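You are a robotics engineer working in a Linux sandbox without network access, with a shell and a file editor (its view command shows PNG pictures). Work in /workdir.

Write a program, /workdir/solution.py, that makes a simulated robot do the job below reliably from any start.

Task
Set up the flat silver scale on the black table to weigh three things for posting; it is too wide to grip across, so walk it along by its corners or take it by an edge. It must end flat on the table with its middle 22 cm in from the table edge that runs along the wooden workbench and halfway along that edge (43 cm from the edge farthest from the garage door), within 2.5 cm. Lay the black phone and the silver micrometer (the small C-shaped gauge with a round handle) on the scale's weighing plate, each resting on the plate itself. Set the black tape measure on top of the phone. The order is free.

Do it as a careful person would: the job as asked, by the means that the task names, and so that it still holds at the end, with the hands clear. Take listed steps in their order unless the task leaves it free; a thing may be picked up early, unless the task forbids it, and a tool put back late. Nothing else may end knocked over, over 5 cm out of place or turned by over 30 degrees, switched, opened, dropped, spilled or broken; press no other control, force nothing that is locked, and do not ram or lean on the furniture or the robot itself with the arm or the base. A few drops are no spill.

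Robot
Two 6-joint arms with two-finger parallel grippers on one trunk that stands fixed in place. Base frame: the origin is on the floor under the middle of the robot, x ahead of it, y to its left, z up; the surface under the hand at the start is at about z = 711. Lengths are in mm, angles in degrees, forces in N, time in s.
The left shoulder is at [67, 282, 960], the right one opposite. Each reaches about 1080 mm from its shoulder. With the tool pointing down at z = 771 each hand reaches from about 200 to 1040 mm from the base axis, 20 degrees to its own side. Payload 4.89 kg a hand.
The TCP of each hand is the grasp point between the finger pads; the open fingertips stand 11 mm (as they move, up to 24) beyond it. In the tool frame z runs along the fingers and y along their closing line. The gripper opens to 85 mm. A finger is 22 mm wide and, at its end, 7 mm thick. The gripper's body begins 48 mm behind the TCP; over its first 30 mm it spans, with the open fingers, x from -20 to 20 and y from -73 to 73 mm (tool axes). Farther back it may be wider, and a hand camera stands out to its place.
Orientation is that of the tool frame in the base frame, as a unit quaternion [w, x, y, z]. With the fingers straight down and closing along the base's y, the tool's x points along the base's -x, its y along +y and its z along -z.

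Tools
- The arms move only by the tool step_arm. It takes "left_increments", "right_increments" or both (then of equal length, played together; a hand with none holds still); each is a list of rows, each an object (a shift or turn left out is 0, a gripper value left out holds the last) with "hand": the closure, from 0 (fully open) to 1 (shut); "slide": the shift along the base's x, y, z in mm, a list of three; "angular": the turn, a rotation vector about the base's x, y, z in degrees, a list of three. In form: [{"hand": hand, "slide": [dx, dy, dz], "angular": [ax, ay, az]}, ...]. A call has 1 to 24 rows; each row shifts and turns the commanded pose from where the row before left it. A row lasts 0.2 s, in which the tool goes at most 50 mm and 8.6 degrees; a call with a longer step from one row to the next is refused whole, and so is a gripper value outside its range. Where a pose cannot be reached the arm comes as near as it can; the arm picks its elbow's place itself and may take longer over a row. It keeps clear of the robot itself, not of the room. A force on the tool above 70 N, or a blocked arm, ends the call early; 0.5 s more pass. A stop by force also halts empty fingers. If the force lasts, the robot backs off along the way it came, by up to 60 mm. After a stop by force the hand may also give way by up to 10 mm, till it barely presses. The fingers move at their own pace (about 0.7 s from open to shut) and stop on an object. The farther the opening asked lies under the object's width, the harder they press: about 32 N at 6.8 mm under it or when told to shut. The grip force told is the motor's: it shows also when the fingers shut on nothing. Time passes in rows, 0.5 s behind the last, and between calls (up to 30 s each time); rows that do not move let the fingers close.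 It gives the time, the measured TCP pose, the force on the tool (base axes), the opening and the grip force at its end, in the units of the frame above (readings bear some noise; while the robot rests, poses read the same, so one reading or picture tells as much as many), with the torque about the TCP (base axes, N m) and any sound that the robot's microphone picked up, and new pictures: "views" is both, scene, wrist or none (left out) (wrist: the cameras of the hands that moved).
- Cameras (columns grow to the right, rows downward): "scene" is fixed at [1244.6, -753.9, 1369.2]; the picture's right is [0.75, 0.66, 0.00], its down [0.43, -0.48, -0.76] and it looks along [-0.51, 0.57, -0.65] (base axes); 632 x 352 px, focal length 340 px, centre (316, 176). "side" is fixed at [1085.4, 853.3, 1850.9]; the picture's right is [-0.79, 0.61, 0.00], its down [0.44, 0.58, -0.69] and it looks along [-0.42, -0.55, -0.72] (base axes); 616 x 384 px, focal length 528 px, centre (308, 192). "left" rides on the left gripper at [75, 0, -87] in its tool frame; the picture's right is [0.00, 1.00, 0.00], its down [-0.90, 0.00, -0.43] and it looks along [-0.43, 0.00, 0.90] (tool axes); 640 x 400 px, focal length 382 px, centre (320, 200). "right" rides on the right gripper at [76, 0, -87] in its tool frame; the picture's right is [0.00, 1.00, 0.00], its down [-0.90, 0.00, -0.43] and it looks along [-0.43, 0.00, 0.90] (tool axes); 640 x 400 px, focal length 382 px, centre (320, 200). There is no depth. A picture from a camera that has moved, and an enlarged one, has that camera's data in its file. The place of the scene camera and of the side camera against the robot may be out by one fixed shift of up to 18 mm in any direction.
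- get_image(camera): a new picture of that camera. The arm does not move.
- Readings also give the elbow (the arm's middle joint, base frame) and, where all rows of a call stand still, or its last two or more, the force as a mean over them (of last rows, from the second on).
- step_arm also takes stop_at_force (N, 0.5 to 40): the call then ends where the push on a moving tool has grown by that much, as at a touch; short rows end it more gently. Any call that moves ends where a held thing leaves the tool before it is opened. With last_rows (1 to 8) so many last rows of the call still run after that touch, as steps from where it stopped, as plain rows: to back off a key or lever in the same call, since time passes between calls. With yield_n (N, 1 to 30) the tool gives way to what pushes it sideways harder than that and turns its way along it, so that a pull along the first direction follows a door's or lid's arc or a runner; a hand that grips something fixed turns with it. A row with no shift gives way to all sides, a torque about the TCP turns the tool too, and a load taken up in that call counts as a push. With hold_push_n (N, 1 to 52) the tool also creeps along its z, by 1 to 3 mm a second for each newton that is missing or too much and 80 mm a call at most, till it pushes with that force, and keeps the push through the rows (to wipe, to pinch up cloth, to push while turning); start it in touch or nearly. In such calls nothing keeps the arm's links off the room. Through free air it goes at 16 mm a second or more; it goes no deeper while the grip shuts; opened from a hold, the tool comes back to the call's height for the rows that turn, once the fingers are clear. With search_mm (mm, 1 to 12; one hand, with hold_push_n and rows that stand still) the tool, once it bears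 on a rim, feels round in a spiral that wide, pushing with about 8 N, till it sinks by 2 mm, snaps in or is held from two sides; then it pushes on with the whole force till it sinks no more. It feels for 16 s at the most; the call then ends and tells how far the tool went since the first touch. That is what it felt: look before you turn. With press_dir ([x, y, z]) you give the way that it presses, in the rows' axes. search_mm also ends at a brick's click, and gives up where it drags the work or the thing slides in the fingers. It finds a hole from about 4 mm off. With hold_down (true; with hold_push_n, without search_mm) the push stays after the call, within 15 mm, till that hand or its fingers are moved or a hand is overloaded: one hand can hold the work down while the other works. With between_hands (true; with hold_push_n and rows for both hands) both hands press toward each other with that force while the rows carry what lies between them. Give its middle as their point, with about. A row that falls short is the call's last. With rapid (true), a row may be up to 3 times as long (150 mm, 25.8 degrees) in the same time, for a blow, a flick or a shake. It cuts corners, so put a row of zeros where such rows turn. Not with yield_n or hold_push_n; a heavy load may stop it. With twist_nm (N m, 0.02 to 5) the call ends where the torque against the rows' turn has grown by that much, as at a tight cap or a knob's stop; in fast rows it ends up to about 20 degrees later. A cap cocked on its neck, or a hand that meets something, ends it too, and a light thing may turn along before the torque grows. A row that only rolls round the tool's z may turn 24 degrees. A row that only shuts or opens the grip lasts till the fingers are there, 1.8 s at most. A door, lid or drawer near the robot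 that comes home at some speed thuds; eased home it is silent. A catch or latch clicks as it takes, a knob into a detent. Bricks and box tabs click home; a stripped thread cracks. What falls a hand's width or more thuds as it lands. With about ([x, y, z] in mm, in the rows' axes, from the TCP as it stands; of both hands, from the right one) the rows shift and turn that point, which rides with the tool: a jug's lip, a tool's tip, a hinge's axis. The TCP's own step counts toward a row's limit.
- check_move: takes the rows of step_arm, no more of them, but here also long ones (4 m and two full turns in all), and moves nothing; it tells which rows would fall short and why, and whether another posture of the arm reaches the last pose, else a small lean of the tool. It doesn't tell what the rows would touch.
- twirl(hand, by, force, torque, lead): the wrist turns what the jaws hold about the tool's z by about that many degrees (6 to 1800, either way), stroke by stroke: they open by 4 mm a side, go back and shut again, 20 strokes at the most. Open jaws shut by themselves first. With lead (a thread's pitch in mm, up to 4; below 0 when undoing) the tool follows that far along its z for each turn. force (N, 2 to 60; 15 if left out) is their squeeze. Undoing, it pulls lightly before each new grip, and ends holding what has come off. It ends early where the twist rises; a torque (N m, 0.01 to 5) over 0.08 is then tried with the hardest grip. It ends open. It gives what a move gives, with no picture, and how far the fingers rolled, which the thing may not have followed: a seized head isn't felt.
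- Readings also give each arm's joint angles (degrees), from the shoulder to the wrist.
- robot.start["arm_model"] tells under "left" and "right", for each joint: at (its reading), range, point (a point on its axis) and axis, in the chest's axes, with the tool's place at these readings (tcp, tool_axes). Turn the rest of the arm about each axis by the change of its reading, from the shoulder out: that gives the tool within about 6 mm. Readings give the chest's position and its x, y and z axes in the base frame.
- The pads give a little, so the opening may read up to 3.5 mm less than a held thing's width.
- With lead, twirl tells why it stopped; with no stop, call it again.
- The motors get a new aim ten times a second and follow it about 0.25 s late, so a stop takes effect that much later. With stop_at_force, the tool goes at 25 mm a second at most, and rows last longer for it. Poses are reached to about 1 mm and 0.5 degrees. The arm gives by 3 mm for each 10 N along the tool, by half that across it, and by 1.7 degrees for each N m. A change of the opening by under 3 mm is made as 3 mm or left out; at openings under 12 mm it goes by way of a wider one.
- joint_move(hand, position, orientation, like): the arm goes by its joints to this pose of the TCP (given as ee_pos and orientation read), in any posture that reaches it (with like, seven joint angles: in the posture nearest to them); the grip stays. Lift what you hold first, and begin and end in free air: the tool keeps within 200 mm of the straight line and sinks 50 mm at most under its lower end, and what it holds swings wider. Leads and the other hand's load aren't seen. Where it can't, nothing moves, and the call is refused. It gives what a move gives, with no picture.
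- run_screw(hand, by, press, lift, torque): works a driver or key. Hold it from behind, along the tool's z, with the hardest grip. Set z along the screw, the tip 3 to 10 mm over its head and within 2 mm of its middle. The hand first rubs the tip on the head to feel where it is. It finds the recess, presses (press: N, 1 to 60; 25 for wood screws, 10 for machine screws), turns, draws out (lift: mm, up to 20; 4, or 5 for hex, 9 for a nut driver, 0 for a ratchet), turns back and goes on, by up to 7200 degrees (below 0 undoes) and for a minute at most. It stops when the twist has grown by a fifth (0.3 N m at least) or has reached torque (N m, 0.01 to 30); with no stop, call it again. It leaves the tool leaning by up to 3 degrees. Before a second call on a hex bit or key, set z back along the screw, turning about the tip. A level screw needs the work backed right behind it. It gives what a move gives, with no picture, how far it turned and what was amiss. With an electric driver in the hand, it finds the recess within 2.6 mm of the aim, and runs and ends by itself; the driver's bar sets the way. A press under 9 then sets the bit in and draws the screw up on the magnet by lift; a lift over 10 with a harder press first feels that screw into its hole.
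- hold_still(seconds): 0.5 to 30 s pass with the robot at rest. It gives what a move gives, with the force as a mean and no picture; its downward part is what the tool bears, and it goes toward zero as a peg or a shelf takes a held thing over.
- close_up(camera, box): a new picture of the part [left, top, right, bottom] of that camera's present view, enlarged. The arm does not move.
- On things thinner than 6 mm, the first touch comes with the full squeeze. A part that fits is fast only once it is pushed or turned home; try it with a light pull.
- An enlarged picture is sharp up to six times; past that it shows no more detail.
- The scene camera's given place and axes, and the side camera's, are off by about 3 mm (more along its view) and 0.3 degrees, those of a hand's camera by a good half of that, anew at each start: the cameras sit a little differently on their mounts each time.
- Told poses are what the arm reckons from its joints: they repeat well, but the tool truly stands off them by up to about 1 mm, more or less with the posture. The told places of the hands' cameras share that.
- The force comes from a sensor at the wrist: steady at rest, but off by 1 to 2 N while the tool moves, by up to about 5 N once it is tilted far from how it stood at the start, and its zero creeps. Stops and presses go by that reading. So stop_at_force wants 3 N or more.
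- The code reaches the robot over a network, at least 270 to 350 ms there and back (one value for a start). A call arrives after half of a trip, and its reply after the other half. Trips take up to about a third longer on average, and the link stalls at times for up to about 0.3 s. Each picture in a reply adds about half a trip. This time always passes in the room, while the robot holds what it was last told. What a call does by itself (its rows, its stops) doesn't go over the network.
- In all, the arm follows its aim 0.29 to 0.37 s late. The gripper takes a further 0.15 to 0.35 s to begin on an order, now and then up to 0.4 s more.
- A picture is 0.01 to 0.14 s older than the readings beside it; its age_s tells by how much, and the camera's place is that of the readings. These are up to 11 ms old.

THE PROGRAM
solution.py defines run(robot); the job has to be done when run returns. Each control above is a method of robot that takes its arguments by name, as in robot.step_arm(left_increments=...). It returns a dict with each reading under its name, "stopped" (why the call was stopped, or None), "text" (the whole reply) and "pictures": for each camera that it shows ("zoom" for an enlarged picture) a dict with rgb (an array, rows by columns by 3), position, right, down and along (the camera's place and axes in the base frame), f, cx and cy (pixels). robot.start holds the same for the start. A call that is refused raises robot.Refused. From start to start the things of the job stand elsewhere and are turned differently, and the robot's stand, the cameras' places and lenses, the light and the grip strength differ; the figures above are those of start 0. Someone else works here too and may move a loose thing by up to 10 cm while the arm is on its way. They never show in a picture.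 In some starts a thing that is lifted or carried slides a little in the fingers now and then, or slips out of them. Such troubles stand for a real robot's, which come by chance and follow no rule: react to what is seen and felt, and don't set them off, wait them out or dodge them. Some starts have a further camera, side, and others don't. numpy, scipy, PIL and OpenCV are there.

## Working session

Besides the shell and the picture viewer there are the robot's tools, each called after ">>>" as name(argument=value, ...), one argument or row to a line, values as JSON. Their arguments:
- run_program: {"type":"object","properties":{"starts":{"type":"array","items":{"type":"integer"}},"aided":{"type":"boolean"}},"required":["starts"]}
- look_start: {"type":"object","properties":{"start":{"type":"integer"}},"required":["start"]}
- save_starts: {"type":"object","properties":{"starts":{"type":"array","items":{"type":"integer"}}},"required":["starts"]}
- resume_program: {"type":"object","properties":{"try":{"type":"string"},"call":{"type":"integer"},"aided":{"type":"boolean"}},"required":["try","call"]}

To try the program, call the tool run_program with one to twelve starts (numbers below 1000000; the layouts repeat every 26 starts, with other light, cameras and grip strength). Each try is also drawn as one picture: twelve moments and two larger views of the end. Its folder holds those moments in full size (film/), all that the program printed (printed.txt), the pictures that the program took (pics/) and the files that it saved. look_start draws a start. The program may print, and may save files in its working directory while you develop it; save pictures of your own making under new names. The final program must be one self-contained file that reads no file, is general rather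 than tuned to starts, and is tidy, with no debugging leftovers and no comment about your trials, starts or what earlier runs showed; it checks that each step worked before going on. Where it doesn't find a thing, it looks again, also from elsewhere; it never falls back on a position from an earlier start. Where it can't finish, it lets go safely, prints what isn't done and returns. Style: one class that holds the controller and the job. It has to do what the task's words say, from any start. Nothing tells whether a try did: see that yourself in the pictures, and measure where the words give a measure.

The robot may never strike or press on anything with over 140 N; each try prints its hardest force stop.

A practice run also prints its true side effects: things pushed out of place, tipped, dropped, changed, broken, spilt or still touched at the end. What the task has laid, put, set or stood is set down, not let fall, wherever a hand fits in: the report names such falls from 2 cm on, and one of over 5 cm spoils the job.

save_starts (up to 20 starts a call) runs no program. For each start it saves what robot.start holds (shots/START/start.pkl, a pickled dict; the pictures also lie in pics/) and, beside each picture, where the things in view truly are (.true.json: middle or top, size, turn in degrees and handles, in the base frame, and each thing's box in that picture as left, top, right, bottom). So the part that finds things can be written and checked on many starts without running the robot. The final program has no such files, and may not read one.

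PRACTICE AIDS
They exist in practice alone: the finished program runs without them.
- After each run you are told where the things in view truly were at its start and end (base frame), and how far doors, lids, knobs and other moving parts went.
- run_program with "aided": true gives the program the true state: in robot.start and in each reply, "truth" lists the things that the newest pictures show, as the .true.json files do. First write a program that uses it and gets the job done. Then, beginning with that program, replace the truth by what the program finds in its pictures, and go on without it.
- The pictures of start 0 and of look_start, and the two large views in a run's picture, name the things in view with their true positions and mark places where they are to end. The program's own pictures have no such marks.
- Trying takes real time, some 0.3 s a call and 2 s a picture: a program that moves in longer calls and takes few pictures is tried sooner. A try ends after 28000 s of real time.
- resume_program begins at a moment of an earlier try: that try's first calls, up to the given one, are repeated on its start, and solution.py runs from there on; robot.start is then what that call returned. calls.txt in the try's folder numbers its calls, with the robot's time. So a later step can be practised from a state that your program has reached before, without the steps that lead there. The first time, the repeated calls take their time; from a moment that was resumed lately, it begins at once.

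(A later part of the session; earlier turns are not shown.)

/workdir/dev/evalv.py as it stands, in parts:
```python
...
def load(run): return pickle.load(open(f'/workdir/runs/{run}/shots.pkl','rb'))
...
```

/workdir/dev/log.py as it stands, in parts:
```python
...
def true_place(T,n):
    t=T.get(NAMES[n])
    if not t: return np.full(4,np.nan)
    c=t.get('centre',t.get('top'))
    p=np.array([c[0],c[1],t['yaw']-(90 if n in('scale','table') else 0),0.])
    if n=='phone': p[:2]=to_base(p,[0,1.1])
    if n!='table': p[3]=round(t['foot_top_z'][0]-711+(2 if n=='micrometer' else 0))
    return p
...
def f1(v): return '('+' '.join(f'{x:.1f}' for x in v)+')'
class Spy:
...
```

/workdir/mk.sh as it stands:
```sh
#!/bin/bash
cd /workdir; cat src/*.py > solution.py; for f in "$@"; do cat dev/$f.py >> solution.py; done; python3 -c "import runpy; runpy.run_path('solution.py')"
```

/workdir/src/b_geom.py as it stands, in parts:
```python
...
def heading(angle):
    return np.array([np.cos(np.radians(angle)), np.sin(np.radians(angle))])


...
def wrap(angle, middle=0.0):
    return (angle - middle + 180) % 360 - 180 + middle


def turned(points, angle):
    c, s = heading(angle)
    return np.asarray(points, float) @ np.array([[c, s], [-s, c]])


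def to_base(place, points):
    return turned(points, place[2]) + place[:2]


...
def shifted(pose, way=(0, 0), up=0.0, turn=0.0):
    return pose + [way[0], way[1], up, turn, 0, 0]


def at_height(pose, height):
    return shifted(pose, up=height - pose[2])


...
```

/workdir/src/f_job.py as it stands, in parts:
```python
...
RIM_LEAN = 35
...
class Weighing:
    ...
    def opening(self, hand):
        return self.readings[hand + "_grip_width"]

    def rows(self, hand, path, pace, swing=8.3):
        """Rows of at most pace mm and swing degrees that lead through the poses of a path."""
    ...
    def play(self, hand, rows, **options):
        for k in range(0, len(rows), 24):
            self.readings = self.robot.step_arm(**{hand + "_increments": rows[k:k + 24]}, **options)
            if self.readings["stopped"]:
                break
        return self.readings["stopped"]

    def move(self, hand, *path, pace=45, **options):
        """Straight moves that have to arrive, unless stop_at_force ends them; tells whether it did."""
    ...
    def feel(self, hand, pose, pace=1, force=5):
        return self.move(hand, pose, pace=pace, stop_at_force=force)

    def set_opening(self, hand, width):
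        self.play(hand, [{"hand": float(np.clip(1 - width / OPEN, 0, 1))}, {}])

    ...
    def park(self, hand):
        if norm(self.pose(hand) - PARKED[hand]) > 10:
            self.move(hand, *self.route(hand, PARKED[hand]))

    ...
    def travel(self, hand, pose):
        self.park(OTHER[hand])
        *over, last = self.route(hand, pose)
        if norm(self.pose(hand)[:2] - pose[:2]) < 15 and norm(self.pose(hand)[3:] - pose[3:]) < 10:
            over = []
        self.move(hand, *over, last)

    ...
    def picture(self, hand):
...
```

>>> run_program(
  starts=[2,3,7,8,11,12,15,21],
  aided=true,
)

```text
start 2: the program ran to its end; ended at 442 s after 273 calls; force stops 0; side effects: none; picture: runs/015_start2/film.png
truly, at the start (base frame, mm): parts scale middle [1030.0, 85.0, 720.0], turned 90.0 degrees; black card table top [716.0, -66.0, 711.0], turned 90.0 degrees; mobile phone middle [718.0, -52.0, 716.0], turned -179.0 degrees; parts scale pan top [1012.0, 85.0, 729.0], turned 90.0 degrees; micrometer middle [488.0, 326.0, 718.0], turned 117.0 degrees; tape measure middle [580.0, -80.0, 728.0], turned -86.0 degrees; tape hook middle [557.0, -96.0, 725.0], slid to -0.0 (shut 0.0, open 210.0); micrometer spindle middle [502.0, 336.0, 718.0], slid to 2.0 (shut 0.0, open 25.0); micrometer thimble middle [524.0, 293.0, 720.0], turned to 1441.5 degrees (shut 0.0, open 18000.0); micrometer ratchet middle [537.0, 268.0, 721.0], turned to -0.0 degrees (shut 0.0, open 360.0); test supply middle [613.0, 540.0, 763.0], turned 90.0 degrees; yellow square head middle [438.0, -190.0, 721.0], slid to -0.0 (shut -20.0, open 301.0); phone power key middle [695.0, -13.0, 717.0], slid to -0.0 (shut 0.0, open 1.0); square lock nut middle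 [429.0, -179.0, 724.0], turned to 180.0 degrees (shut 0.0, open 180.0); sway bar middle [868.0, -490.0, 757.0], turned 99.0 degrees; phone volume key middle [745.0, -12.0, 717.0], slid to -0.0 (shut 0.0, open 1.0)
truly, at the end (base frame, mm): parts scale middle [720.0, 142.0, 720.0], turned 89.0 degrees; black card table top [716.0, -66.0, 711.0], turned 90.0 degrees; mobile phone middle [701.0, 110.0, 734.0], turned 179.0 degrees; parts scale pan top [702.0, 142.0, 729.0], turned 89.0 degrees; micrometer middle [688.0, 186.0, 736.0], turned 180.0 degrees; tape measure middle [699.0, 110.0, 756.0], turned -89.0 degrees; short bush bracket middle [427.0, -419.0, 780.0], turned to 0.0 degrees (shut 0.0, open 45.0); test supply plug middle [467.0, 670.0, 811.0], turned 90.0 degrees; far sway bar arm middle [334.0, -544.0, 753.0], turned to -0.1 degrees (shut 0.0, open 25.0); test supply middle [613.0, 540.0, 763.0], turned 90.0 degrees; blue bleed nipple cap middle [677.0, -470.0, 788.0], turned 99.0 degrees; yellow square head middle [438.0, -190.0, 721.0], slid to -0.0 (shut -20.0, open 301.0); square lock nut middle [429.0, -179.0, 724.0], turned to 180.0 degrees (shut 0.0, open 180.0)
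truly, parts that move: tape hook slides from 0 (shut) to 210 (open) mm: -0 at the start, -0 to -0 on the way, -0 at the end; micrometer spindle slides from 0 (shut) to 25 (open) mm: 2 at the start, 2 to 2 on the way, 2 at the end; micrometer thimble turns from 0 (shut) to 18000 (open) degrees: 1441.5 at the start, 1423.8 to 1441.7 on the way, 1424 at the end; micrometer ratchet turns from 0 (shut) to 360 (open) degrees: -0 at the start, -0 to -0 on the way, -0 at the end; yellow square head slides from -20 (shut) to 301 (open) mm: -0 at the start, -0 to -0 on the way, -0 at the end; phone power key slides from 0 (shut) to 1 (open) mm: -0 at the start, -0 to -0 on the way, -0 at the end; square lock nut turns from 0 (shut) to 180 (open) degrees: 180 at the start, 180 to 180 on the way, 180 at the end; phone volume key slides from 0 (shut) to 1 (open) mm: -0 at the start, -0 to -0 on the way, -0 at the end

start 3: the program ran to its end; ended at 370 s after 215 calls; force stops 0; side effects: none; picture: runs/015_start3/film.png
truly, at the start (base frame, mm): parts scale middle [1020.0, 52.0, 720.0], turned 90.0 degrees; black card table top [666.0, -66.0, 711.0], turned 90.0 degrees; mobile phone middle [747.0, -131.0, 716.0], turned 22.0 degrees; parts scale pan top [1002.0, 52.0, 729.0], turned 90.0 degrees; micrometer middle [288.0, 222.0, 718.0], turned 97.0 degrees; tape measure middle [549.0, -134.0, 728.0], turned -161.0 degrees; tape lock slide middle [543.0, -106.0, 725.0], slid to 0.0 (shut 0.0, open 6.0); phone volume key middle [735.0, -177.0, 717.0], slid to -0.0 (shut 0.0, open 1.0); test supply middle [563.0, 540.0, 763.0], turned 90.0 degrees; sway bar middle [819.0, -490.0, 757.0], turned 99.0 degrees; loom connector middle [878.0, -320.0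, 802.0], turned to -1.1 degrees (shut -15.0, open 60.0); test supply power key middle [645.0, 576.0, 738.0], slid to -0.0 (shut 0.0, open 2.0); red test probe middle [800.0, 497.0, 722.0], turned -90.0 degrees; yellow square head middle [388.0, -190.0, 721.0], slid to -0.0 (shut -20.0, open 301.0); blue bleed nipple cap middle [627.0, -470.0, 788.0], turned 99.0 degrees; combination square middle [381.0, -40.0, 717.0], turned 76.0 degrees
truly, at the end (base frame, mm): parts scale middle [674.0, 137.0, 720.0], turned 87.0 degrees; black card table top [666.0, -66.0, 711.0], turned 90.0 degrees; mobile phone middle [658.0, 102.0, 734.0], turned -3.0 degrees; parts scale pan top [656.0, 138.0, 729.0], turned 87.0 degrees; micrometer middle [647.0, 178.0, 736.0], turned 178.0 degrees; tape measure middle [659.0, 100.0, 756.0], turned -160.0 degrees; short bush bracket middle [377.0, -419.0, 780.0], turned to 0.0 degrees (shut 0.0, open 45.0); test supply plug middle [417.0, 670.0, 811.0], turned 90.0 degrees; test supply middle [563.0, 540.0, 763.0], turned 90.0 degrees; blue bleed nipple cap middle [627.0, -470.0, 788.0], turned 99.0 degrees; far sway bar arm middle [284.0, -543.0, 753.0], turned to -0.1 degrees (shut 0.0, open 25.0); test supply power key middle [645.0, 576.0, 738.0], slid to -0.0 (shut 0.0, open 2.0); yellow square head middle [388.0, -190.0, 721.0], slid to -0.0 (shut -20.0, open 301.0); square lock nut middle [379.0, -178.0, 724.0], turned to 180.0 degrees (shut 0.0, open 180.0)
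truly, parts that move: tape lock slide slides from 0 (shut) to 6 (open) mm: 0 at the start, 0 to 0 on the way, 0 at the end; phone volume key slides from 0 (shut) to 1 (open) mm: -0 at the start, -0 to -0 on the way, -0 at the end; loom connector turns from -15 (shut) to 60 (open) degrees: -1.1 at the start, -1.1 to -1.1 on the way, -1.1 at the end; test supply power key slides from 0 (shut) to 2 (open) mm: -0 at the start, -0 to -0 on the way, -0 at the end; yellow square head slides from -20 (shut) to 301 (open) mm: -0 at the start, -0 to -0 on the way, -0 at the end; short bush bracket turns from 0 (shut) to 45 (open) degrees: 0 at the start, 0 to 0 on the way, 0 at the end; far sway bar arm turns from 0 (shut) to 25 (open) degrees: -0.1 at the start, -0.1 to -0.1 on the way, -0.1 at the end; micrometer thimble turns from 0 (shut) to 18000 (open) degrees: 1441.2 at the start, 1441.2 to 1443.2 on the way, 1443.1 at the end

start 7: the program ran to its end; ended at 378 s after 215 calls; force stops 0; side effects: none; picture: runs/015_start7/film.png
truly, at the start (base frame, mm): parts scale middle [936.0, 54.0, 720.0], turned 90.0 degrees; black card table top [716.0, -16.0, 711.0], turned 90.0 degrees; mobile phone middle [711.0, -35.0, 716.0], turned 104.0 degrees; parts scale pan top [918.0, 54.0, 729.0], turned 90.0 degrees; micrometer middle [322.0, 283.0, 718.0], turned 149.0 degrees; tape measure middle [597.0, -77.0, 728.0], turned 111.0 degrees; blue bleed nipple cap middle [677.0, -420.0, 788.0], turned 99.0 degrees; sway bar middle [868.0, -440.0, 757.0], turned 99.0 degrees; short bush bracket middle [427.0, -369.0, 780.0], turned to 0.0 degrees (shut 0.0, open 45.0); micrometer thimble middle [370.0, 274.0, 720.0], turned to 1442.6 degrees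 (shut 0.0, open 18000.0); tape lock slide middle [624.0, -70.0, 725.0], slid to 0.0 (shut 0.0, open 6.0); tape hook middle [614.0, -55.0, 725.0], slid to -0.0 (shut 0.0, open 210.0); test supply middle [613.0, 590.0, 763.0], turned 90.0 degrees; yellow square head middle [438.0, -140.0, 721.0], slid to -0.0 (shut -20.0, open 301.0); loom connector middle [928.0, -270.0, 802.0], turned to -1.1 degrees (shut -15.0, open 60.0); loom tail middle [973.0, -323.0, 800.0], turned to 0.0 degrees (shut -50.0, open 50.0)
truly, at the end (base frame, mm): parts scale middle [721.0, 188.0, 720.0], turned 86.0 degrees; black card table top [716.0, -16.0, 711.0], turned 90.0 degrees; mobile phone middle [703.0, 158.0, 734.0], turned 176.0 degrees; parts scale pan top [703.0, 190.0, 729.0], turned 86.0 degrees; micrometer middle [692.0, 236.0, 736.0], turned 175.0 degrees; tape measure middle [706.0, 160.0, 756.0], turned 115.0 degrees; short bush bracket middle [427.0, -369.0, 780.0], turned to 0.0 degrees (shut 0.0, open 45.0); far sway bar arm middle [334.0, -494.0, 753.0], turned to -0.1 degrees (shut 0.0, open 25.0); test supply middle [613.0, 590.0, 763.0], turned 90.0 degrees; blue bleed nipple cap middle [677.0, -420.0, 788.0], turned 99.0 degrees; yellow square head middle [438.0, -140.0, 721.0], slid to -0.0 (shut -20.0, open 301.0); square lock nut middle [429.0, -129.0, 724.0], turned to 180.0 degrees (shut 0.0, open 180.0)
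truly, parts that move: short bush bracket turns from 0 (shut) to 45 (open) degrees: 0 at the start, 0 to 0 on the way, 0 at the end; micrometer thimble turns from 0 (shut) to 18000 (open) degrees: 1442.6 at the start, 1442.6 to 1442.8 on the way, 1442.7 at the end; tape lock slide slides from 0 (shut) to 6 (open) mm: 0 at the start, 0 to 0 on the way, 0 at the end; tape hook slides from 0 (shut) to 210 (open) mm: -0 at the start, -0 to -0 on the way, -0 at the end; yellow square head slides from -20 (shut) to 301 (open) mm: -0 at the start, -0 to -0 on the way, -0 at the end; loom connector turns from -15 (shut) to 60 (open) degrees: -1.1 at the start, -1.3 to -1.1 on the way, -1.3 at the end; loom tail turns from -50 (shut) to 50 (open) degrees: 0 at the start, 0 to 0 on the way, 0 at the end; far sway bar arm turns from 0 (shut) to 25 (open) degrees: -0.1 at the start, -0.1 to -0.1 on the way, -0.1 at the end

start 8: the program ran to its end; ended at 400 s after 224 calls; force stops 0; side effects: none; picture: runs/015_start8/film.png
truly, at the start (base frame, mm): parts scale middle [816.0, 219.0, 720.0], turned 90.0 degrees; black card table top [716.0, -66.0, 711.0], turned 90.0 degrees; mobile phone middle [713.0, -64.0, 716.0], turned 9.0 degrees; parts scale pan top [798.0, 219.0, 729.0], turned 90.0 degrees; micrometer middle [449.0, 219.0, 718.0], turned 93.0 degrees; tape measure middle [556.0, -144.0, 728.0], turned 115.0 degrees; tape lock slide middle [583.0, -135.0, 725.0], slid to 0.0 (shut 0.0, open 6.0); tape hook middle [572.0, -121.0, 725.0], slid to -0.0 (shut 0.0, open 210.0); phone volume key middle [692.0, -107.0, 717.0], slid to -0.0 (shut 0.0, open 1.0); test supply middle [613.0, 540.0, 763.0], turned 90.0 degrees; phone power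 key middle [741.0, -99.0, 717.0], slid to -0.0 (shut 0.0, open 1.0); test supply power key middle [695.0, 576.0, 738.0], slid to -0.0 (shut 0.0, open 2.0); yellow square head middle [438.0, -190.0, 721.0], slid to 0.0 (shut -20.0, open 301.0); square lock nut middle [429.0, -179.0, 724.0], turned to 180.0 degrees (shut 0.0, open 180.0); sway bar middle [868.0, -490.0, 757.0], turned 99.0 degrees; test supply plug middle [467.0, 670.0, 811.0], turned 90.0 degrees
truly, at the end (base frame, mm): parts scale middle [718.0, 150.0, 720.0], turned 87.0 degrees; black card table top [716.0, -66.0, 711.0], turned 90.0 degrees; mobile phone middle [699.0, 120.0, 734.0], turned -3.0 degrees; parts scale pan top [700.0, 151.0, 729.0], turned 87.0 degrees; micrometer middle [692.0, 194.0, 736.0], turned 177.0 degrees; tape measure middle [699.0, 122.0, 756.0], turned 112.0 degrees; short bush bracket middle [427.0, -419.0, 780.0], turned to 0.0 degrees (shut 0.0, open 45.0); test supply plug middle [467.0, 670.0, 811.0], turned 90.0 degrees; far sway bar arm middle [334.0, -544.0, 753.0], turned to -0.1 degrees (shut 0.0, open 25.0); test supply middle [613.0, 540.0, 763.0], turned 90.0 degrees; blue bleed nipple cap middle [677.0, -470.0, 788.0], turned 99.0 degrees; yellow square head middle [438.0, -190.0, 721.0], slid to 0.0 (shut -20.0, open 301.0); square lock nut middle [429.0, -179.0, 724.0], turned to 180.0 degrees (shut 0.0, open 180.0); test supply power key middle [695.0, 576.0, 738.0], slid to -0.0 (shut 0.0, open 2.0)
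truly, parts that move: tape lock slide slides from 0 (shut) to 6 (open) mm: 0 at the start, 0 to 0 on the way, 0 at the end; tape hook slides from 0 (shut) to 210 (open) mm: -0 at the start, -0 to -0 on the way, -0 at the end; phone volume key slides from 0 (shut) to 1 (open) mm: -0 at the start, -0 to -0 on the way, -0 at the end; phone power key slides from 0 (shut) to 1 (open) mm: -0 at the start, -0 to -0 on the way, -0 at the end; test supply power key slides from 0 (shut) to 2 (open) mm: -0 at the start, -0 to -0 on the way, -0 at the end; yellow square head slides from -20 (shut) to 301 (open) mm: 0 at the start, 0 to 0 on the way, 0 at the end; square lock nut turns from 0 (shut) to 180 (open) degrees: 180 at the start, 180 to 180 on the way, 180 at the end; short bush bracket turns from 0 (shut) to 45 (open) degrees: 0 at the start, 0 to 0 on the way, 0 at the end

start 11: the program ran to its end; ended at 386 s after 224 calls; force stops 0; side effects: none; picture: runs/015_start11/film.png
truly, at the start (base frame, mm): parts scale middle [970.0, 201.0, 720.0], turned 90.0 degrees; black card table top [616.0, -66.0, 711.0], turned 90.0 degrees; mobile phone middle [651.0, -87.0, 716.0], turned 56.0 degrees; parts scale pan top [952.0, 201.0, 729.0], turned 90.0 degrees; micrometer middle [464.0, 195.0, 718.0], turned 80.0 degrees; tape measure middle [481.0, -120.0, 728.0], turned 90.0 degrees; tape lock slide middle [509.0, -124.0, 725.0], slid to 0.0 (shut 0.0, open 6.0); tape hook middle [505.0, -105.0, 725.0], slid to -0.0 (shut 0.0, open 210.0); phone volume key middle [668.0, -132.0, 717.0], slid to -0.0 (shut 0.0, open 1.0); sway bar middle [768.0, -490.0, 757.0], turned 99.0 degrees; blue bleed nipple cap middle [577.0, -470.0, 788.0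], turned 99.0 degrees; loom connector middle [828.0, -320.0, 802.0], turned to -1.1 degrees (shut -15.0, open 60.0); micrometer thimble middle [474.0, 147.0, 720.0], turned to 1441.2 degrees (shut 0.0, open 18000.0); test supply middle [513.0, 540.0, 763.0], turned 90.0 degrees; red test probe middle [750.0, 497.0, 722.0], turned -90.0 degrees; yellow square head middle [338.0, -190.0, 721.0], slid to -0.0 (shut -20.0, open 301.0)
truly, at the end (base frame, mm): parts scale middle [620.0, 145.0, 720.0], turned 91.0 degrees; black card table top [616.0, -66.0, 711.0], turned 90.0 degrees; mobile phone middle [598.0, 113.0, 734.0], turned -179.0 degrees; parts scale pan top [602.0, 145.0, 729.0], turned 91.0 degrees; micrometer middle [585.0, 186.0, 736.0], turned 180.0 degrees; tape measure middle [602.0, 115.0, 756.0], turned 92.0 degrees; test supply plug middle [367.0, 670.0, 811.0], turned 90.0 degrees; short bush bracket middle [327.0, -419.0, 780.0], turned to 0.0 degrees (shut 0.0, open 45.0); test supply middle [513.0, 540.0, 763.0], turned 90.0 degrees; blue bleed nipple cap middle [577.0, -470.0, 788.0], turned 99.0 degrees; test supply cord middle [397.0, 643.0, 731.0]; test supply power key middle [595.0, 576.0, 738.0], slid to -0.0 (shut 0.0, open 2.0); far sway bar arm middle [234.0, -544.0, 753.0], turned to -0.1 degrees (shut 0.0, open 25.0); yellow square head middle [338.0, -190.0, 721.0], slid to -0.0 (shut -20.0, open 301.0); sway bar middle [768.0, -490.0, 757.0], turned 99.0 degrees; square lock nut middle [329.0, -179.0, 724.0], turned to 180.0 degrees (shut 0.0, open 180.0)
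truly, parts that move: tape lock slide slides from 0 (shut) to 6 (open) mm: 0 at the start, 0 to 0 on the way, 0 at the end; tape hook slides from 0 (shut) to 210 (open) mm: -0 at the start, -0 to -0 on the way, -0 at the end; phone volume key slides from 0 (shut) to 1 (open) mm: -0 at the start, -0 to -0 on the way, -0 at the end; loom connector turns from -15 (shut) to 60 (open) degrees: -1.1 at the start, -1.1 to -1.1 on the way, -1.1 at the end; micrometer thimble turns from 0 (shut) to 18000 (open) degrees: 1441.2 at the start, 1441.2 to 1454 on the way, 1454 at the end; yellow square head slides from -20 (shut) to 301 (open) mm: -0 at the start, -0 to -0 on the way, -0 at the end; short bush bracket turns from 0 (shut) to 45 (open) degrees: 0 at the start, 0 to 0 on the way, 0 at the end; test supply power key slides from 0 (shut) to 2 (open) mm: -0 at the start, -0 to -0 on the way, -0 at the end

start 12: the program ran to its end; ended at 289 s after 159 calls; force stops 0; side effects: none; picture: runs/015_start12/film.png
truly, at the start (base frame, mm): parts scale middle [901.0, 343.0, 720.0], turned 90.0 degrees; black card table top [666.0, -16.0, 711.0], turned 90.0 degrees; mobile phone middle [788.0, 11.0, 716.0], turned 178.0 degrees; parts scale pan top [883.0, 343.0, 729.0], turned 90.0 degrees; micrometer middle [351.0, 314.0, 718.0], turned 159.0 degrees; tape measure middle [652.0, -70.0, 728.0], turned -90.0 degrees; tape lock slide middle [624.0, -67.0, 725.0], slid to 0.0 (shut 0.0, open 6.0); tape hook middle [628.0, -85.0, 725.0], slid to -0.0 (shut 0.0, open 210.0); phone power key middle [767.0, 51.0, 717.0], slid to -0.0 (shut 0.0, open 1.0); micrometer ratchet middle [426.0, 305.0, 721.0], turned to 0.0 degrees (shut 0.0, open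 360.0); micrometer thimble middle [399.0, 314.0, 720.0], turned to 1441.2 degrees (shut 0.0, open 18000.0); test supply middle [563.0, 590.0, 763.0], turned 90.0 degrees; loom connector middle [878.0, -270.0, 802.0], turned to -1.1 degrees (shut -15.0, open 60.0); yellow square head middle [388.0, -140.0, 721.0], slid to -0.0 (shut -20.0, open 301.0); combination square middle [381.0, 10.0, 717.0], turned 76.0 degrees; sway bar middle [818.0, -440.0, 757.0], turned 99.0 degrees
truly, at the end (base frame, mm): parts scale middle [672.0, 198.0, 720.0], turned 91.0 degrees; black card table top [666.0, -16.0, 711.0], turned 90.0 degrees; mobile phone middle [653.0, 166.0, 734.0], turned -179.0 degrees; parts scale pan top [654.0, 198.0, 729.0], turned 91.0 degrees; micrometer middle [638.0, 242.0, 736.0], turned -179.0 degrees; tape measure middle [652.0, 167.0, 756.0], turned -93.0 degrees; short bush bracket middle [377.0, -369.0, 780.0], turned to 0.0 degrees (shut 0.0, open 45.0); test supply plug middle [417.0, 720.0, 811.0], turned 90.0 degrees; test supply middle [563.0, 590.0, 763.0], turned 90.0 degrees; blue bleed nipple cap middle [627.0, -420.0, 788.0], turned 99.0 degrees; far sway bar arm middle [284.0, -494.0, 753.0], turned to -0.1 degrees (shut 0.0, open 25.0); test supply cord middle [447.0, 693.0, 731.0]; test supply power key middle [645.0, 626.0, 738.0], slid to -0.0 (shut 0.0, open 2.0); yellow square head middle [388.0, -140.0, 721.0], slid to -0.0 (shut -20.0, open 301.0); square lock nut middle [379.0, -129.0, 724.0], turned to 180.0 degrees (shut 0.0, open 180.0)
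truly, parts that move: tape lock slide slides from 0 (shut) to 6 (open) mm: 0 at the start, 0 to 0 on the way, 0 at the end; tape hook slides from 0 (shut) to 210 (open) mm: -0 at the start, -0 to -0 on the way, -0 at the end; phone power key slides from 0 (shut) to 1 (open) mm: -0 at the start, -0 to -0 on the way, -0 at the end; micrometer ratchet turns from 0 (shut) to 360 (open) degrees: 0 at the start, 0 to 0 on the way, 0 at the end; micrometer thimble turns from 0 (shut) to 18000 (open) degrees: 1441.2 at the start, 1441.2 to 1441.4 on the way, 1441.4 at the end; loom connector turns from -15 (shut) to 60 (open) degrees: -1.1 at the start, -1.1 to -1.1 on the way, -1.1 at the end; yellow square head slides from -20 (shut) to 301 (open) mm: -0 at the start, -0 to -0 on the way, -0 at the end; short bush bracket turns from 0 (shut) to 45 (open) degrees: 0 at the start, 0 to 0 on the way, 0 at the end

start 15: the program ran to its end; ended at 345 s after 208 calls; force stops 0; side effects: none; picture: runs/015_start15/film.png
truly, at the start (base frame, mm): parts scale middle [1067.0, 293.0, 720.0], turned 90.0 degrees; black card table top [716.0, -16.0, 711.0], turned 90.0 degrees; mobile phone middle [785.0, -19.0, 716.0], turned -155.0 degrees; parts scale pan top [1049.0, 293.0, 729.0], turned 90.0 degrees; micrometer middle [471.0, 297.0, 718.0], turned 170.0 degrees; tape measure middle [572.0, -8.0, 728.0], turned -39.0 degrees; tape hook middle [568.0, -36.0, 725.0], slid to -0.0 (shut 0.0, open 210.0); micrometer spindle middle [471.0, 315.0, 718.0], slid to 2.0 (shut 0.0, open 25.0); tape lock slide middle [552.0, -27.0, 725.0], slid to 0.0 (shut 0.0, open 6.0); micrometer thimble middle [519.0, 306.0, 720.0], turned to 1441.2 degrees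 (shut 0.0, open 18000.0); micrometer ratchet middle [546.0, 301.0, 721.0], turned to 0.0 degrees (shut 0.0, open 360.0); yellow square head middle [438.0, -140.0, 721.0], slid to -0.0 (shut -20.0, open 301.0); test supply middle [613.0, 590.0, 763.0], turned 90.0 degrees; combination square middle [431.0, 10.0, 717.0], turned 76.0 degrees; phone power key middle [748.0, 7.0, 717.0], slid to -0.0 (shut 0.0, open 1.0); test supply plug middle [467.0, 720.0, 811.0], turned 90.0 degrees
truly, at the end (base frame, mm): parts scale middle [722.0, 195.0, 720.0], turned 91.0 degrees; black card table top [716.0, -16.0, 711.0], turned 90.0 degrees; mobile phone middle [702.0, 160.0, 734.0], turned -179.0 degrees; parts scale pan top [704.0, 195.0, 729.0], turned 91.0 degrees; micrometer middle [688.0, 234.0, 736.0], turned 180.0 degrees; tape measure middle [700.0, 159.0, 756.0], turned -39.0 degrees; short bush bracket middle [427.0, -369.0, 780.0], turned to 0.0 degrees (shut 0.0, open 45.0); test supply plug middle [467.0, 720.0, 811.0], turned 90.0 degrees; far sway bar arm middle [334.0, -494.0, 753.0], turned to -0.1 degrees (shut 0.0, open 25.0); test supply middle [613.0, 590.0, 763.0], turned 90.0 degrees; blue bleed nipple cap middle [677.0, -420.0, 788.0], turned 99.0 degrees; test supply cord middle [497.0, 693.0, 731.0]; test supply power key middle [695.0, 626.0, 738.0], slid to -0.0 (shut 0.0, open 2.0); yellow square head middle [438.0, -140.0, 721.0], slid to -0.0 (shut -20.0, open 301.0); square lock nut middle [429.0, -129.0, 724.0], turned to 180.0 degrees (shut 0.0, open 180.0)
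truly, parts that move: tape hook slides from 0 (shut) to 210 (open) mm: -0 at the start, -0 to -0 on the way, -0 at the end; micrometer spindle slides from 0 (shut) to 25 (open) mm: 2 at the start, 2 to 2 on the way, 2 at the end; tape lock slide slides from 0 (shut) to 6 (open) mm: 0 at the start, 0 to 0 on the way, 0 at the end; micrometer thimble turns from 0 (shut) to 18000 (open) degrees: 1441.2 at the start, 1441.2 to 1441.3 on the way, 1441.3 at the end; micrometer ratchet turns from 0 (shut) to 360 (open) degrees: 0 at the start, 0 to 0 on the way, 0 at the end; yellow square head slides from -20 (shut) to 301 (open) mm: -0 at the start, -0 to -0 on the way, -0 at the end; phone power key slides from 0 (shut) to 1 (open) mm: -0 at the start, -0 to -0 on the way, -0 at the end; short bush bracket turns from 0 (shut) to 45 (open) degrees: 0 at the start, 0 to 0 on the way, 0 at the end

start 21: the program ran to its end; ended at 308 s after 172 calls; force stops 1, the hardest at 70 N; side effects: none; picture: runs/015_start21/film.png
truly, at the start (base frame, mm): parts scale middle [790.0, 266.0, 720.0], turned 90.0 degrees; black card table top [666.0, -66.0, 711.0], turned 90.0 degrees; mobile phone middle [742.0, -64.0, 716.0], turned -37.0 degrees; parts scale pan top [772.0, 266.0, 729.0], turned 90.0 degrees; micrometer middle [455.0, 251.0, 718.0], turned 40.0 degrees; tape measure middle [543.0, -56.0, 728.0], turned 76.0 degrees; micrometer spindle middle [468.0, 240.0, 718.0], slid to 2.0 (shut 0.0, open 25.0); loom connector middle [878.0, -320.0, 802.0], turned to -1.1 degrees (shut -15.0, open 60.0); phone power key middle [736.0, -109.0, 717.0], slid to -0.0 (shut 0.0, open 1.0); micrometer thimble middle [431.0, 209.0, 720.0], turned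 to 1441.2 degrees (shut 0.0, open 18000.0); test supply middle [563.0, 540.0, 763.0], turned 90.0 degrees; phone volume key middle [696.0, -78.0, 717.0], slid to -0.0 (shut 0.0, open 1.0); sway bar middle [818.0, -490.0, 757.0], turned 99.0 degrees; tape lock slide middle [569.0, -66.0, 725.0], slid to 0.0 (shut 0.0, open 6.0); tape hook middle [570.0, -48.0, 725.0], slid to -0.0 (shut 0.0, open 210.0); loom tail middle [923.0, -373.0, 800.0], turned to 0.0 degrees (shut -50.0, open 50.0)
truly, at the end (base frame, mm): parts scale middle [667.0, 146.0, 720.0], turned 89.0 degrees; black card table top [666.0, -66.0, 711.0], turned 90.0 degrees; mobile phone middle [647.0, 110.0, 734.0], turned 0.0 degrees; parts scale pan top [649.0, 146.0, 729.0], turned 89.0 degrees; micrometer middle [662.0, 189.0, 736.0], turned 0.0 degrees; tape measure middle [646.0, 111.0, 756.0], turned 81.0 degrees; short bush bracket middle [377.0, -419.0, 780.0], turned to 0.0 degrees (shut 0.0, open 45.0); test supply plug middle [417.0, 670.0, 811.0], turned 90.0 degrees; test supply middle [563.0, 540.0, 763.0], turned 90.0 degrees; blue bleed nipple cap middle [627.0, -470.0, 788.0], turned 99.0 degrees; test supply cord middle [447.0, 643.0, 731.0]; far sway bar arm middle [284.0, -544.0, 753.0], turned to -0.1 degrees (shut 0.0, open 25.0); test supply power key middle [645.0, 576.0, 738.0], slid to -0.0 (shut 0.0, open 2.0); yellow square head middle [388.0, -190.0, 721.0], slid to -0.0 (shut -20.0, open 301.0); square lock nut middle [379.0, -179.0, 724.0], turned to 180.0 degrees (shut 0.0, open 180.0)
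truly, parts that move: micrometer spindle slides from 0 (shut) to 25 (open) mm: 2 at the start, 2 to 2 on the way, 2 at the end; loom connector turns from -15 (shut) to 60 (open) degrees: -1.1 at the start, -1.1 to -1.1 on the way, -1.1 at the end; phone power key slides from 0 (shut) to 1 (open) mm: -0 at the start, -0 to -0 on the way, -0 at the end; micrometer thimble turns from 0 (shut) to 18000 (open) degrees: 1441.2 at the start, 1441.2 to 1442.6 on the way, 1442.6 at the end; phone volume key slides from 0 (shut) to 1 (open) mm: -0 at the start, -0 to -0 on the way, -0 at the end; tape lock slide slides from 0 (shut) to 6 (open) mm: 0 at the start, 0 to 0 on the way, 0 at the end; tape hook slides from 0 (shut) to 210 (open) mm: -0 at the start, -0 to -0 on the way, -0 at the end; loom tail turns from -50 (shut) to 50 (open) degrees: 0 at the start, 0 to 0 on the way, 0 at the end
```

```bash
cd /workdir && cat > ev.sh <<'EOF'
#!/bin/bash
# digest of the logs of a batch
for d in /workdir/runs/$1_*; do echo "== $(basename $d)"; python3 - $d/log.txt <<'PY'
import sys,re
for l in open(sys.argv[1]):
    l=l.rstrip()
    if 'MOVED' in l:
        if re.search(r"in \['(transfer|drag|move_scale|carry|feel)', '(transfer|drag|feel|set_opening|carry|move)'",l) and 'tilt' in l and int(re.search(r'tilt (\d+)',l).group(1))<6: continue
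        print(l[:150]); continue
    if re.search(r' ok ',l) and 'BAD' not in l: continue
    if l.startswith('   plan') or l.startswith('   fingers') or l.endswith('survey') and l.startswith('[0]'): continue
    if re.match(r'\[\d+\] transfer',l): print(' '.join(l.split()[:3:2]),'aside' if l.endswith(' 0)') else '',end='; '); continue
    print(l[:150])
PY
done
EOF
chmod +x ev.sh; ./ev.sh 015
```

```text
== 015_start11
[47] micrometer aside;   [74] STOP stopped in row 7 (left hand): the held thing left the tool; the commanded pose is now the
Setback: the left hand did not arrive: stopped in row 7 (left hand): the held thing left the tool; the commanded pose is now the measured one.
[82] drag left (857 183 32 -90 35 0) way (-355 -57)
Setback: something lies where the finger has to go.
[93] drag left (802 212 32 -89 35 0) way (-300 -105)
[110] phone ;   [118] #16 hover phone MISS 0.33 (650 -88 57 0) err (-0.2 -2.0 0.5 0.0) BAD
  [130] STOP stopped in row 16 (right hand): the held thing left the tool; the commanded pose is now th
Setback: the right hand did not arrive: stopped in row 16 (right hand): the held thing left the tool; the commanded pose is now the measured one.
[137] phone ; [166] micrometer ; [199] tape ; Done.
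table err (-2.4 0.3 -0.1 0.0) real 191 cpu 15
== 015_start12
[49] drag left (792 268 32 -60 30 18) way (-235 -150)
Setback: something lies where the finger has to go.
[59] drag left (737 250 32 -60 30 18) way (-180 -132)
[75] phone ; [105] micrometer ; [134] tape ; Done.
table err (-0.4 0.6 0.1 0.0) real 138 cpu 12
== 015_start15
  [49] #8 survey tape MISS 0.21 (487 -125 338 0) err (-84.7 -116.6 16.5 0.0) BAD
  [54] #9 survey tape MISS 0.23 (935 -395 175 0) err (362.6 -386.8 -145.7 0.0) BAD
  [59] #10 survey tape MISS 0.24 (936 -396 178 0) err (363.6 -387.9 -143.3 0.0) BAD
[107] drag left (955 260 32 -90 35 0) way (-351 -101)
  #20 confirm fails, truly off by 3
[124] phone ; [154] micrometer ; [183] tape ; Done.
table err (-1.4 -4.2 0.0 0.0) real 163 cpu 15
== 015_start2
  [33] #5 survey scale MISS 0.45 (1027 86 0 0) err (-2.6 1.0 0.1 0.0) BAD
  [41] #6 survey phone MISS 0.31 (1095 242 91 0) err (376.9 295.1 -90.4 0.0) BAD
  [49] #7 survey phone MISS 0.34 (1090 239 90 0) err (372.2 292.5 -90.8 0.0) BAD
  [54] #8 survey phone MISS 0.37 (468 -83 76 0) err (-250.2 -29.5 -105.5 0.0) BAD
  [111] #19 survey phone MISS 0.34 (873 -314 9 0) err (155.3 -260.8 -172.0 0.0) BAD
[118] drag left (918 103 32 -90 35 -0) way (-317 59)
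  [135] #22 look scale MISS 0.44 (720 139 -0 0) err (0.4 -2.6 0.8 0.0) BAD
[135] phone ;   [142] #23 hover phone MISS 0.36 (718 -50 2 0) err (0.2 3.3 -179.4 0.0) BAD
  [146] #24 hover phone MISS 0.38 (718 -50 -0 0) err (0.4 2.6 178.6 0.0) BAD
  [164] #27 look scale MISS 0.44 (720 141 -2 0) err (-0.1 -0.8 -0.6 0.0) BAD
[164] micrometer ;   [180] STOP stopped in row 5 (left hand): the held thing left the tool; the commanded pose is now the
Setback: the left hand did not arrive: stopped in row 5 (left hand): the held thing left the tool; the commanded pose is now the measured one.
[187] micrometer ; [215] tape ;   [235] STOP stopped in row 9 (right hand): the held thing left the tool; the commanded pose is now the
Setback: the right hand did not arrive: stopped in row 9 (right hand): the held thing left the tool; the commanded pose is now the measured one.
  [243] #40 look scale MISS 0.44 (717 143 359 0) err (-3.0 0.6 0.1 0.0) BAD
[243] tape ;   [272] #45 look scale MISS 0.44 (720 141 -1 0) err (-0.1 -0.7 -0.5 0.0) BAD
Done.
table err (-3.2 -0.0 -0.1 0.0) real 195 cpu 17
== 015_start21
[47] tape aside; [78] drag left (710 177 32 0 -0 35) way (-124 -123)
  [86] STOP stopped in row 1 (left hand): the force on the tool passed its limit at 70 N (the readings
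[94] phone ;   [99] #16 hover phone MISS 0.38 (744 -62 143 0) err (1.1 0.8 -179.8 0.0) BAD
[118] micrometer ; [147] tape ; Done.
table err (-1.9 -2.7 0.1 0.0) real 149 cpu 13
== 015_start3
  [33] #5 survey scale MISS 0.40 (1017 54 0 0) err (-2.8 1.9 0.3 0.0) BAD
[49] drag left (908 76 32 -90 35 -0) way (-352 85)
[67] drag left (568 189 32 88 35 -1) way (-10 6)
[83] phone ;   [102] STOP stopped in row 1 (right hand): the held thing left the tool; the commanded pose is now the
Setback: the right hand did not arrive: stopped in row 1 (right hand): the held thing left the tool; the commanded pose is now the measured one.
[108] phone ;   [126] STOP stopped in row 5 (right hand): the held thing left the tool; the commanded pose is now the
Setback: the right hand did not arrive: stopped in row 5 (right hand): the held thing left the tool; the commanded pose is now the measured one.
[132] phone ; [162] micrometer ; [190] tape ; Done.
table err (2.0 -7.0 -0.1 0.0) real 163 cpu 13
== 015_start7
[46] phone aside;   [51] #9 hover phone MISS 0.39 (709 -37 104 0) err (-1.2 -1.4 0.0 0.0) BAD
[75] drag left (825 130 32 60 30 -17) way (-217 141)
  [83] STOP stopped in row 2 (left hand): the held thing left the tool; the commanded pose is now the
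Setback: the fingers did not shut on the rim.
[95] drag left (831 105 32 89 35 -1) way (-225 147)
  #16 confirm fails, truly off by 64
Setback: the scale is not where it was.
[110] drag left (893 99 32 88 35 -1) way (-286 153)
[127] phone ; [156] micrometer ; [187] tape ; Done.
table err (0.5 0.6 0.0 0.0) real 170 cpu 13
== 015_start8
[48] drag left (714 140 32 -45 25 25) way (-102 -75)
[65] drag left (645 66 32 -1 0 35) way (-7 -7)
[81] phone ; [111] micrometer ;   [128] STOP stopped in row 8 (left hand): the held thing left the tool; the commanded pose is now the
Setback: the left hand did not arrive: stopped in row 8 (left hand): the held thing left the tool; the commanded pose is now the measured one.
[135] micrometer ; [163] tape ;   [184] STOP stopped in row 9 (right hand): the held thing left the tool; the commanded pose is now the
Setback: the right hand did not arrive: stopped in row 9 (right hand): the held thing left the tool; the commanded pose is now the measured one.
[191] tape ; Done.
table err (1.0 1.0 -0.1 0.0) real 177 cpu 15
```

```bash
cd /workdir && cat > dev/trk.py <<'EOF'
import sys,pickle,numpy as np
r,a,b,hand,name=sys.argv[1:6]
for n,who,R,T in pickle.load(open(f'/workdir/runs/{r}/track.pkl','rb')):
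    if int(a)<=n<=int(b):
        t=T[name] or {}
        print(n,who[-3:-1],'t%.0f'%R['time'],R[hand+'_ee_pos'],'w',R[hand+'_grip_width'],'F',R[hand+'_ft_force'],R[hand+'_ft_torque'],'|',t.get('centre'),t.get('yaw'),'tilt',t.get('tilt'),(R['stopped'] or '')[18:60])
EOF
for a in "015_start21 78 89" "015_start7 75 112" "015_start11 82 100" "015_start12 49 57" ; do echo $a; python3 dev/trk.py $a left scale | sed "s/[][']//g; s/\.0,/,/g"| cut -c1-190; done; grep -h MOVED runs/015_*/log.txt | grep -v "transfer', 'move\|transfer', 'feel" | cut -c1-130 | grep -v "scale"
```

```text
015_start21 78 89
79 travel, move t131 710, 159.5, 803.1 w 85.2 F -1.1, 2.1, 0.5 -0.3, -0.2, -0.12 | 790, 266, 720.0 90.0 tilt 0 
80 set_opening, set_opening t133 710, 159.6, 803.3 w 30.5 F -1.4, 2.2, 0.5 -0.31, -0.21, -0.14 | 790, 266, 720.0 90.0 tilt 0 
81 feel, move t137 710, 159.7, 746.2 w 30.5 F -1.2, 2, 0.0 -0.23, -0.2, -0.11 | 790, 266, 720.0 90.0 tilt 0 
82 picture, picture t138 710, 159.7, 746.4 w 30.5 F -1.1, 1.8, 0.2 -0.23, -0.18, -0.12 | 790, 266, 720.0 90.0 tilt 0 
84 feel, move t142 709.9, 159.3, 741.2 w 30.0 F -1.5, 2.8, 1.9 -0.24, -0.24, -0.14 | 790, 266, 720.0 90.0 tilt 0 (left hand): the force on the tool changed
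85 drag, move t144 710.8, 177.1, 742.5 w 30.5 F -1.1, 1.4, -0.1 -0.17, -0.18, -0.11 | 790, 266, 720.0 90.0 tilt 0 
86 set_opening, set_opening t146 710.8, 175.2, 744.3 w 11.5 F -2, 0.4, 1.0 0.06, -0.23, -0.15 | 790, 268, 720.0 90.0 tilt 0 left hand): the force on the tool passed i
87 drag, drag t150 587.2, 54.2, 745.2 w 11.5 F 1.6, 5, 1.4 0.37, -0.33, -0.31 | 667, 146, 721.0 89.0 tilt 1 
88 set_opening, set_opening t152 586.5, 53.1, 744.1 w 29.5 F -1.4, 2.4, 0.2 -0.29, -0.22, -0.13 | 667, 146, 720.0 89.0 tilt 0 
89 drag, move t154 586.4, 32.7, 745.1 w 29.5 F -1.5, 2.4, -0.1 -0.27, -0.22, -0.14 | 667, 146, 720.0 89.0 tilt 0 
015_start7 75 112
76 travel, move t117 809.9, 137.9, 803.5 w 85.2 F 0.4, 0.2, 0.6 0.03, 0.05, -0.08 | 936, 54, 720.0 90.0 tilt 0 
77 set_opening, set_opening t119 809.8, 137.6, 802.6 w 29.9 F 1.1, 0.4, 0.4 -0.02, 0.1, -0.13 | 936, 54, 720.0 90.0 tilt 0 
78 feel, move t124 810, 137.5, 747.3 w 29.9 F 1.1, -0.2, 0.2 0.03, 0.1, -0.07 | 936, 54, 720.0 90.0 tilt 0 
79 picture, picture t125 810, 137.5, 747.3 w 29.9 F 1.3, -0.1, 0.0 0.01, 0.1, -0.09 | 936, 54, 720.0 90.0 tilt 0 
81 feel, move t128 810.4, 138.8, 742.1 w 29.9 F 0.8, 0, 0.5 0.02, 0.08, -0.07 | 936, 54, 720.0 90.0 tilt 0 left hand): the force on the tool changed 
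82 drag, move t130 824.7, 129.4, 742.5 w 29.9 F 0.9, 0.8, 0.3 -0.1, 0.09, -0.14 | 936, 54, 720.0 90.0 tilt 0 
83 set_opening, set_opening t132 824.1, 131.2, 746.9 w 0.0 F -1.7, 0.8, 0.4 0, -0.01, -0.05 | 944, 48, 720.0 89.0 tilt 0 left hand): the held thing left the tool; 
84 set_opening, set_opening t134 824, 131.2, 746.9 w 29.9 F 0.7, -0.3, -0.7 0.02, 0, -0.05 | 944, 48, 720.0 88.0 tilt 0 
85 drag, move t136 806.9, 141.3, 747.8 w 29.9 F 1.4, 0.1, -0.1 -0.01, 0.12, -0.12 | 944, 48, 720.0 88.0 tilt 0 
86 park, move t140 418.9, 518.7, 1060.2 w 29.9 F -0.1, -0.5, 0.4 0.08, -0.03, -0.01 | 944, 48, 720.0 88.0 tilt 0 
91 travel, move t146 419.1, 518.8, 1060.1 w 29.9 F 0.2, 0.4, 0.6 -0.07, 0.01, -0.01 | 944, 48, 720.0 88.0 tilt 0 
92 picture, picture t147 419.2, 518.7, 1060.1 w 29.9 F 0.2, 0.3, 0.4 -0.05, 0.02, -0.01 | 944, 48, 720.0 88.0 tilt 0 
94 park, move t152 419.4, 518.6, 1060.1 w 29.9 F 0.4, 0.6, 0.7 -0.08, 0.07, -0.02 | 944, 48, 720.0 88.0 tilt 0 
96 travel, move t157 813.2, 105.4, 804.3 w 29.9 F 0.7, 0.6, 1.2 -0.06, 0.14, -0.09 | 944, 48, 720.0 88.0 tilt 0 
97 set_opening, set_opening t158 813.5, 105.6, 804.0 w 29.9 F 0.6, 0.8, 1.1 -0.09, 0.12, -0.11 | 944, 48, 720.0 88.0 tilt 0 
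98 feel, move t162 815.2, 105.5, 746.0 w 29.9 F 0.4, 1.2, 1.3 -0.14, 0.12, -0.15 | 1005, 41, 720.0 88.0 tilt 0 
99 picture, picture t164 815.2, 105.4, 746.1 w 29.9 F 0.5, 1.1, 1.1 -0.12, 0.1, -0.13 | 1005, 41, 720.0 88.0 tilt 0 
101 park, move t169 420.5, 518.6, 1061.9 w 29.9 F 0, 0, 0.5 0.01, -0.01, -0.02 | 1005, 41, 720.0 88.0 tilt 0 
106 travel, move t174 420.4, 519, 1061.9 w 29.9 F -0.7, 0.3, 1.4 -0.04, -0.11, -0.01 | 1005, 41, 720.0 88.0 tilt 0 
107 picture, picture t176 420.6, 519, 1061.8 w 29.9 F -0.6, 0.3, 1.3 -0.04, -0.09, -0.02 | 1005, 41, 720.0 88.0 tilt 0 
109 park, move t181 420.6, 519, 1061.8 w 29.9 F 0.1, -0.2, 1.4 0.03, 0.01, 0.0 | 1005, 41, 720.0 88.0 tilt 0 
111 travel, move t185 876.6, 100.5, 803.2 w 29.9 F -0.1, 0.8, 0.7 -0.1, 0, -0.12 | 1005, 41, 720.0 88.0 tilt 0 
112 set_opening, set_opening t187 876.5, 100.7, 803.1 w 29.9 F -0.1, 0.8, 0.4 -0.1, -0.03, -0.11 | 1005, 41, 720.0 88.0 tilt 0 
015_start11 82 100
83 travel, move t125 841.2, 182.6, 802.3 w 85.2 F 1.8, 1.4, -1.3 -0.18, 0.1, -0.07 | 970, 201, 720.0 90.0 tilt 0 
84 set_opening, set_opening t127 841.1, 182.9, 802.1 w 29.5 F 1.7, 1.3, -0.8 -0.15, 0.12, -0.06 | 970, 201, 720.0 90.0 tilt 0 
85 feel, move t131 839.8, 182.4, 758.9 w 29.5 F 1.9, 1.4, -0.2 -0.16, 0.08, -0.05 | 915, 249, 720.0 91.0 tilt 0 (left hand): the force on the tool changed
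89 travel, move t137 901.4, 202.5, 921.2 w 29.5 F -0.1, -0.4, -1.2 0.07, -0.03, 0.0 | 915, 249, 720.0 91.0 tilt 0 
90 set_opening, set_opening t139 901.4, 202.3, 921.3 w 85.2 F -0.3, -0.4, -1.2 0.06, -0.05, 0.01 | 915, 249, 720.0 91.0 tilt 0 
91 picture, picture t140 901.4, 202.3, 921.3 w 85.2 F 0, -0.5, -1.1 0.07, -0.02, 0.01 | 915, 249, 720.0 91.0 tilt 0 
94 travel, move t146 786.5, 210.9, 802.2 w 85.2 F 1.5, 1.2, -0.9 -0.14, 0.09, -0.06 | 915, 249, 720.0 91.0 tilt 0 
95 set_opening, set_opening t148 786.6, 211.1, 802.1 w 30.0 F 1.9, 1.2, -0.9 -0.14, 0.13, -0.05 | 915, 249, 720.0 91.0 tilt 0 
96 feel, move t152 785.5, 210.5, 747.4 w 30.0 F 1.7, 1.6, -0.5 -0.19, 0.13, -0.07 | 915, 249, 720.0 91.0 tilt 0 
97 picture, picture t153 785.5, 210.5, 747.4 w 30.0 F 1.8, 1.4, -0.4 -0.17, 0.16, -0.07 | 915, 249, 720.0 91.0 tilt 0 
99 feel, move t156 784.8, 212, 741.1 w 30.0 F 2, 1.3, -0.2 -0.17, 0.1, -0.06 | 915, 249, 720.0 91.0 tilt 0 (left hand): the force on the tool changed
100 drag, move t159 803, 211.5, 741.7 w 30.0 F 1.4, 1.3, -0.5 -0.16, 0.1, -0.07 | 915, 249, 720.0 91.0 tilt 0 
015_start12 49 57
50 travel, move t82 776.5, 259.8, 803.3 w 85.1 F 0.2, -2, 0.1 0.24, 0.03, 0.12 | 901, 343, 720.0 90.0 tilt 0 
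51 set_opening, set_opening t84 776.5, 259.5, 802.8 w 29.6 F -0.5, -1.9, 0.0 0.23, -0.05, 0.09 | 901, 343, 720.0 90.0 tilt 0 
52 feel, move t88 776.5, 259.9, 759.9 w 29.6 F -0.3, -2.3, 0.3 0.25, -0.04, 0.11 | 846, 325, 720.0 90.0 tilt 0 (left hand): the force on the tool changed
55 travel, move t92 877.6, 344.5, 930.7 w 29.6 F 0.1, 0.5, 0.1 -0.08, 0.01, 0.01 | 846, 325, 720.0 90.0 tilt 0 
56 set_opening, set_opening t95 877.6, 344.4, 930.5 w 85.1 F 0.2, 0.7, -0.1 -0.1, 0.03, 0.02 | 846, 325, 720.0 90.0 tilt 0 
57 picture, picture t96 877.6, 344.4, 930.5 w 85.1 F 0, 0.6, 0.1 -0.09, -0.01, 0.01 | 846, 325, 720.0 90.0 tilt 0 
  [149] MOVED phone (746 -127 21 0)->(744 -122 22 0) tilt 0 hand 16 w 85/77 in ['transfer', 'set_opening', 'set_opening']
```

```bash
cd /workdir && cat > dev/x3.py <<'EOF'

def run(robot):
    R=Spy(robot); j=Weighing(R); hand='left'
    f=open('log.txt','w',buffering=1)
    def sc(): return true_place(R.T,'scale')
    j.park('right')
    k=0
    for point,outward in [((-110,0),180),((-90,-65)+20*heading(-150),-150),((-78,-85),-90)]:
      for depth,up,target in [(-1.5,1.2,0),(3,1.2,0),(7,1.2,0),(7,3,0),(7,1.2,17)]:
        for rep in range(2):
            place=sc(); hold=np.r_[to_base(place,point),place[2]+outward]
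            pose=np.r_[hold[:2]-depth*heading(hold[2]),32,wrap(hold[2]+90),-RIM_LEAN*heading(hold[2])]
            out=(18+depth)*heading(hold[2])
            if k==0 or abs(j.pose(hand)[3]-pose[3])>15:
                j.travel(hand,shifted(pose,out,60)); j.set_opening(hand,30); j.feel(hand,shifted(pose,out,25),pace=4); j.picture(hand); k=1
                if norm((sc()-place)[:2])>3: continue
            break
        j.move(hand,shifted(pose,out,4),pace=6)
        j.feel(hand,shifted(pose,out,-7))
        pose=at_height(pose,j.pose(hand)[2]+up)
        j.move(hand,shifted(pose,out),pose,pace=3); a=sc(); p0=j.pose(hand); F0=np.array(j.readings['left_ft_force'])
        j.set_opening(hand,target); b=sc(); st=j.readings['stopped']; w=j.opening(hand); T=R.T['parts scale']; 
        s=f"{outward} d{depth} up{up} to{target}: h{p0[2]:.1f} pushed {norm((a-place)[:2]):.0f}+{norm((b-a)[:2]):.0f} w{w} g{j.readings['left_gripper_force']} rise{j.pose(hand)[2]-p0[2]:.1f} F{f1(j.readings['left_ft_force']-F0)} z{T['centre'][2]} {'STOP '+st[30:60] if st else ''}"
        way=np.array(point,float); way=turned(way/norm(way),place[2]+12)*30
        st=j.play(hand,j.rows(hand,[shifted(j.pose(hand),way),shifted(j.pose(hand),0.25*way)],10)); c=sc()
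        s+=f" | w{j.opening(hand)} lag{f1((c-b)[:2]-0.25*way)} turn{c[2]-b[2]:.0f} {'STOP '+st[30:60] if st else ''}"
        j.set_opening(hand,30); d=sc(); j.move(hand,shifted(j.pose(hand),1.2*out,1),pace=6); e=sc()
        print(s,f'| rel{norm((d-c)[:2]):.0f},{norm((e-d)[:2]):.0f}',file=f)
EOF
./mk.sh log x3
```

```text
(no output)
```

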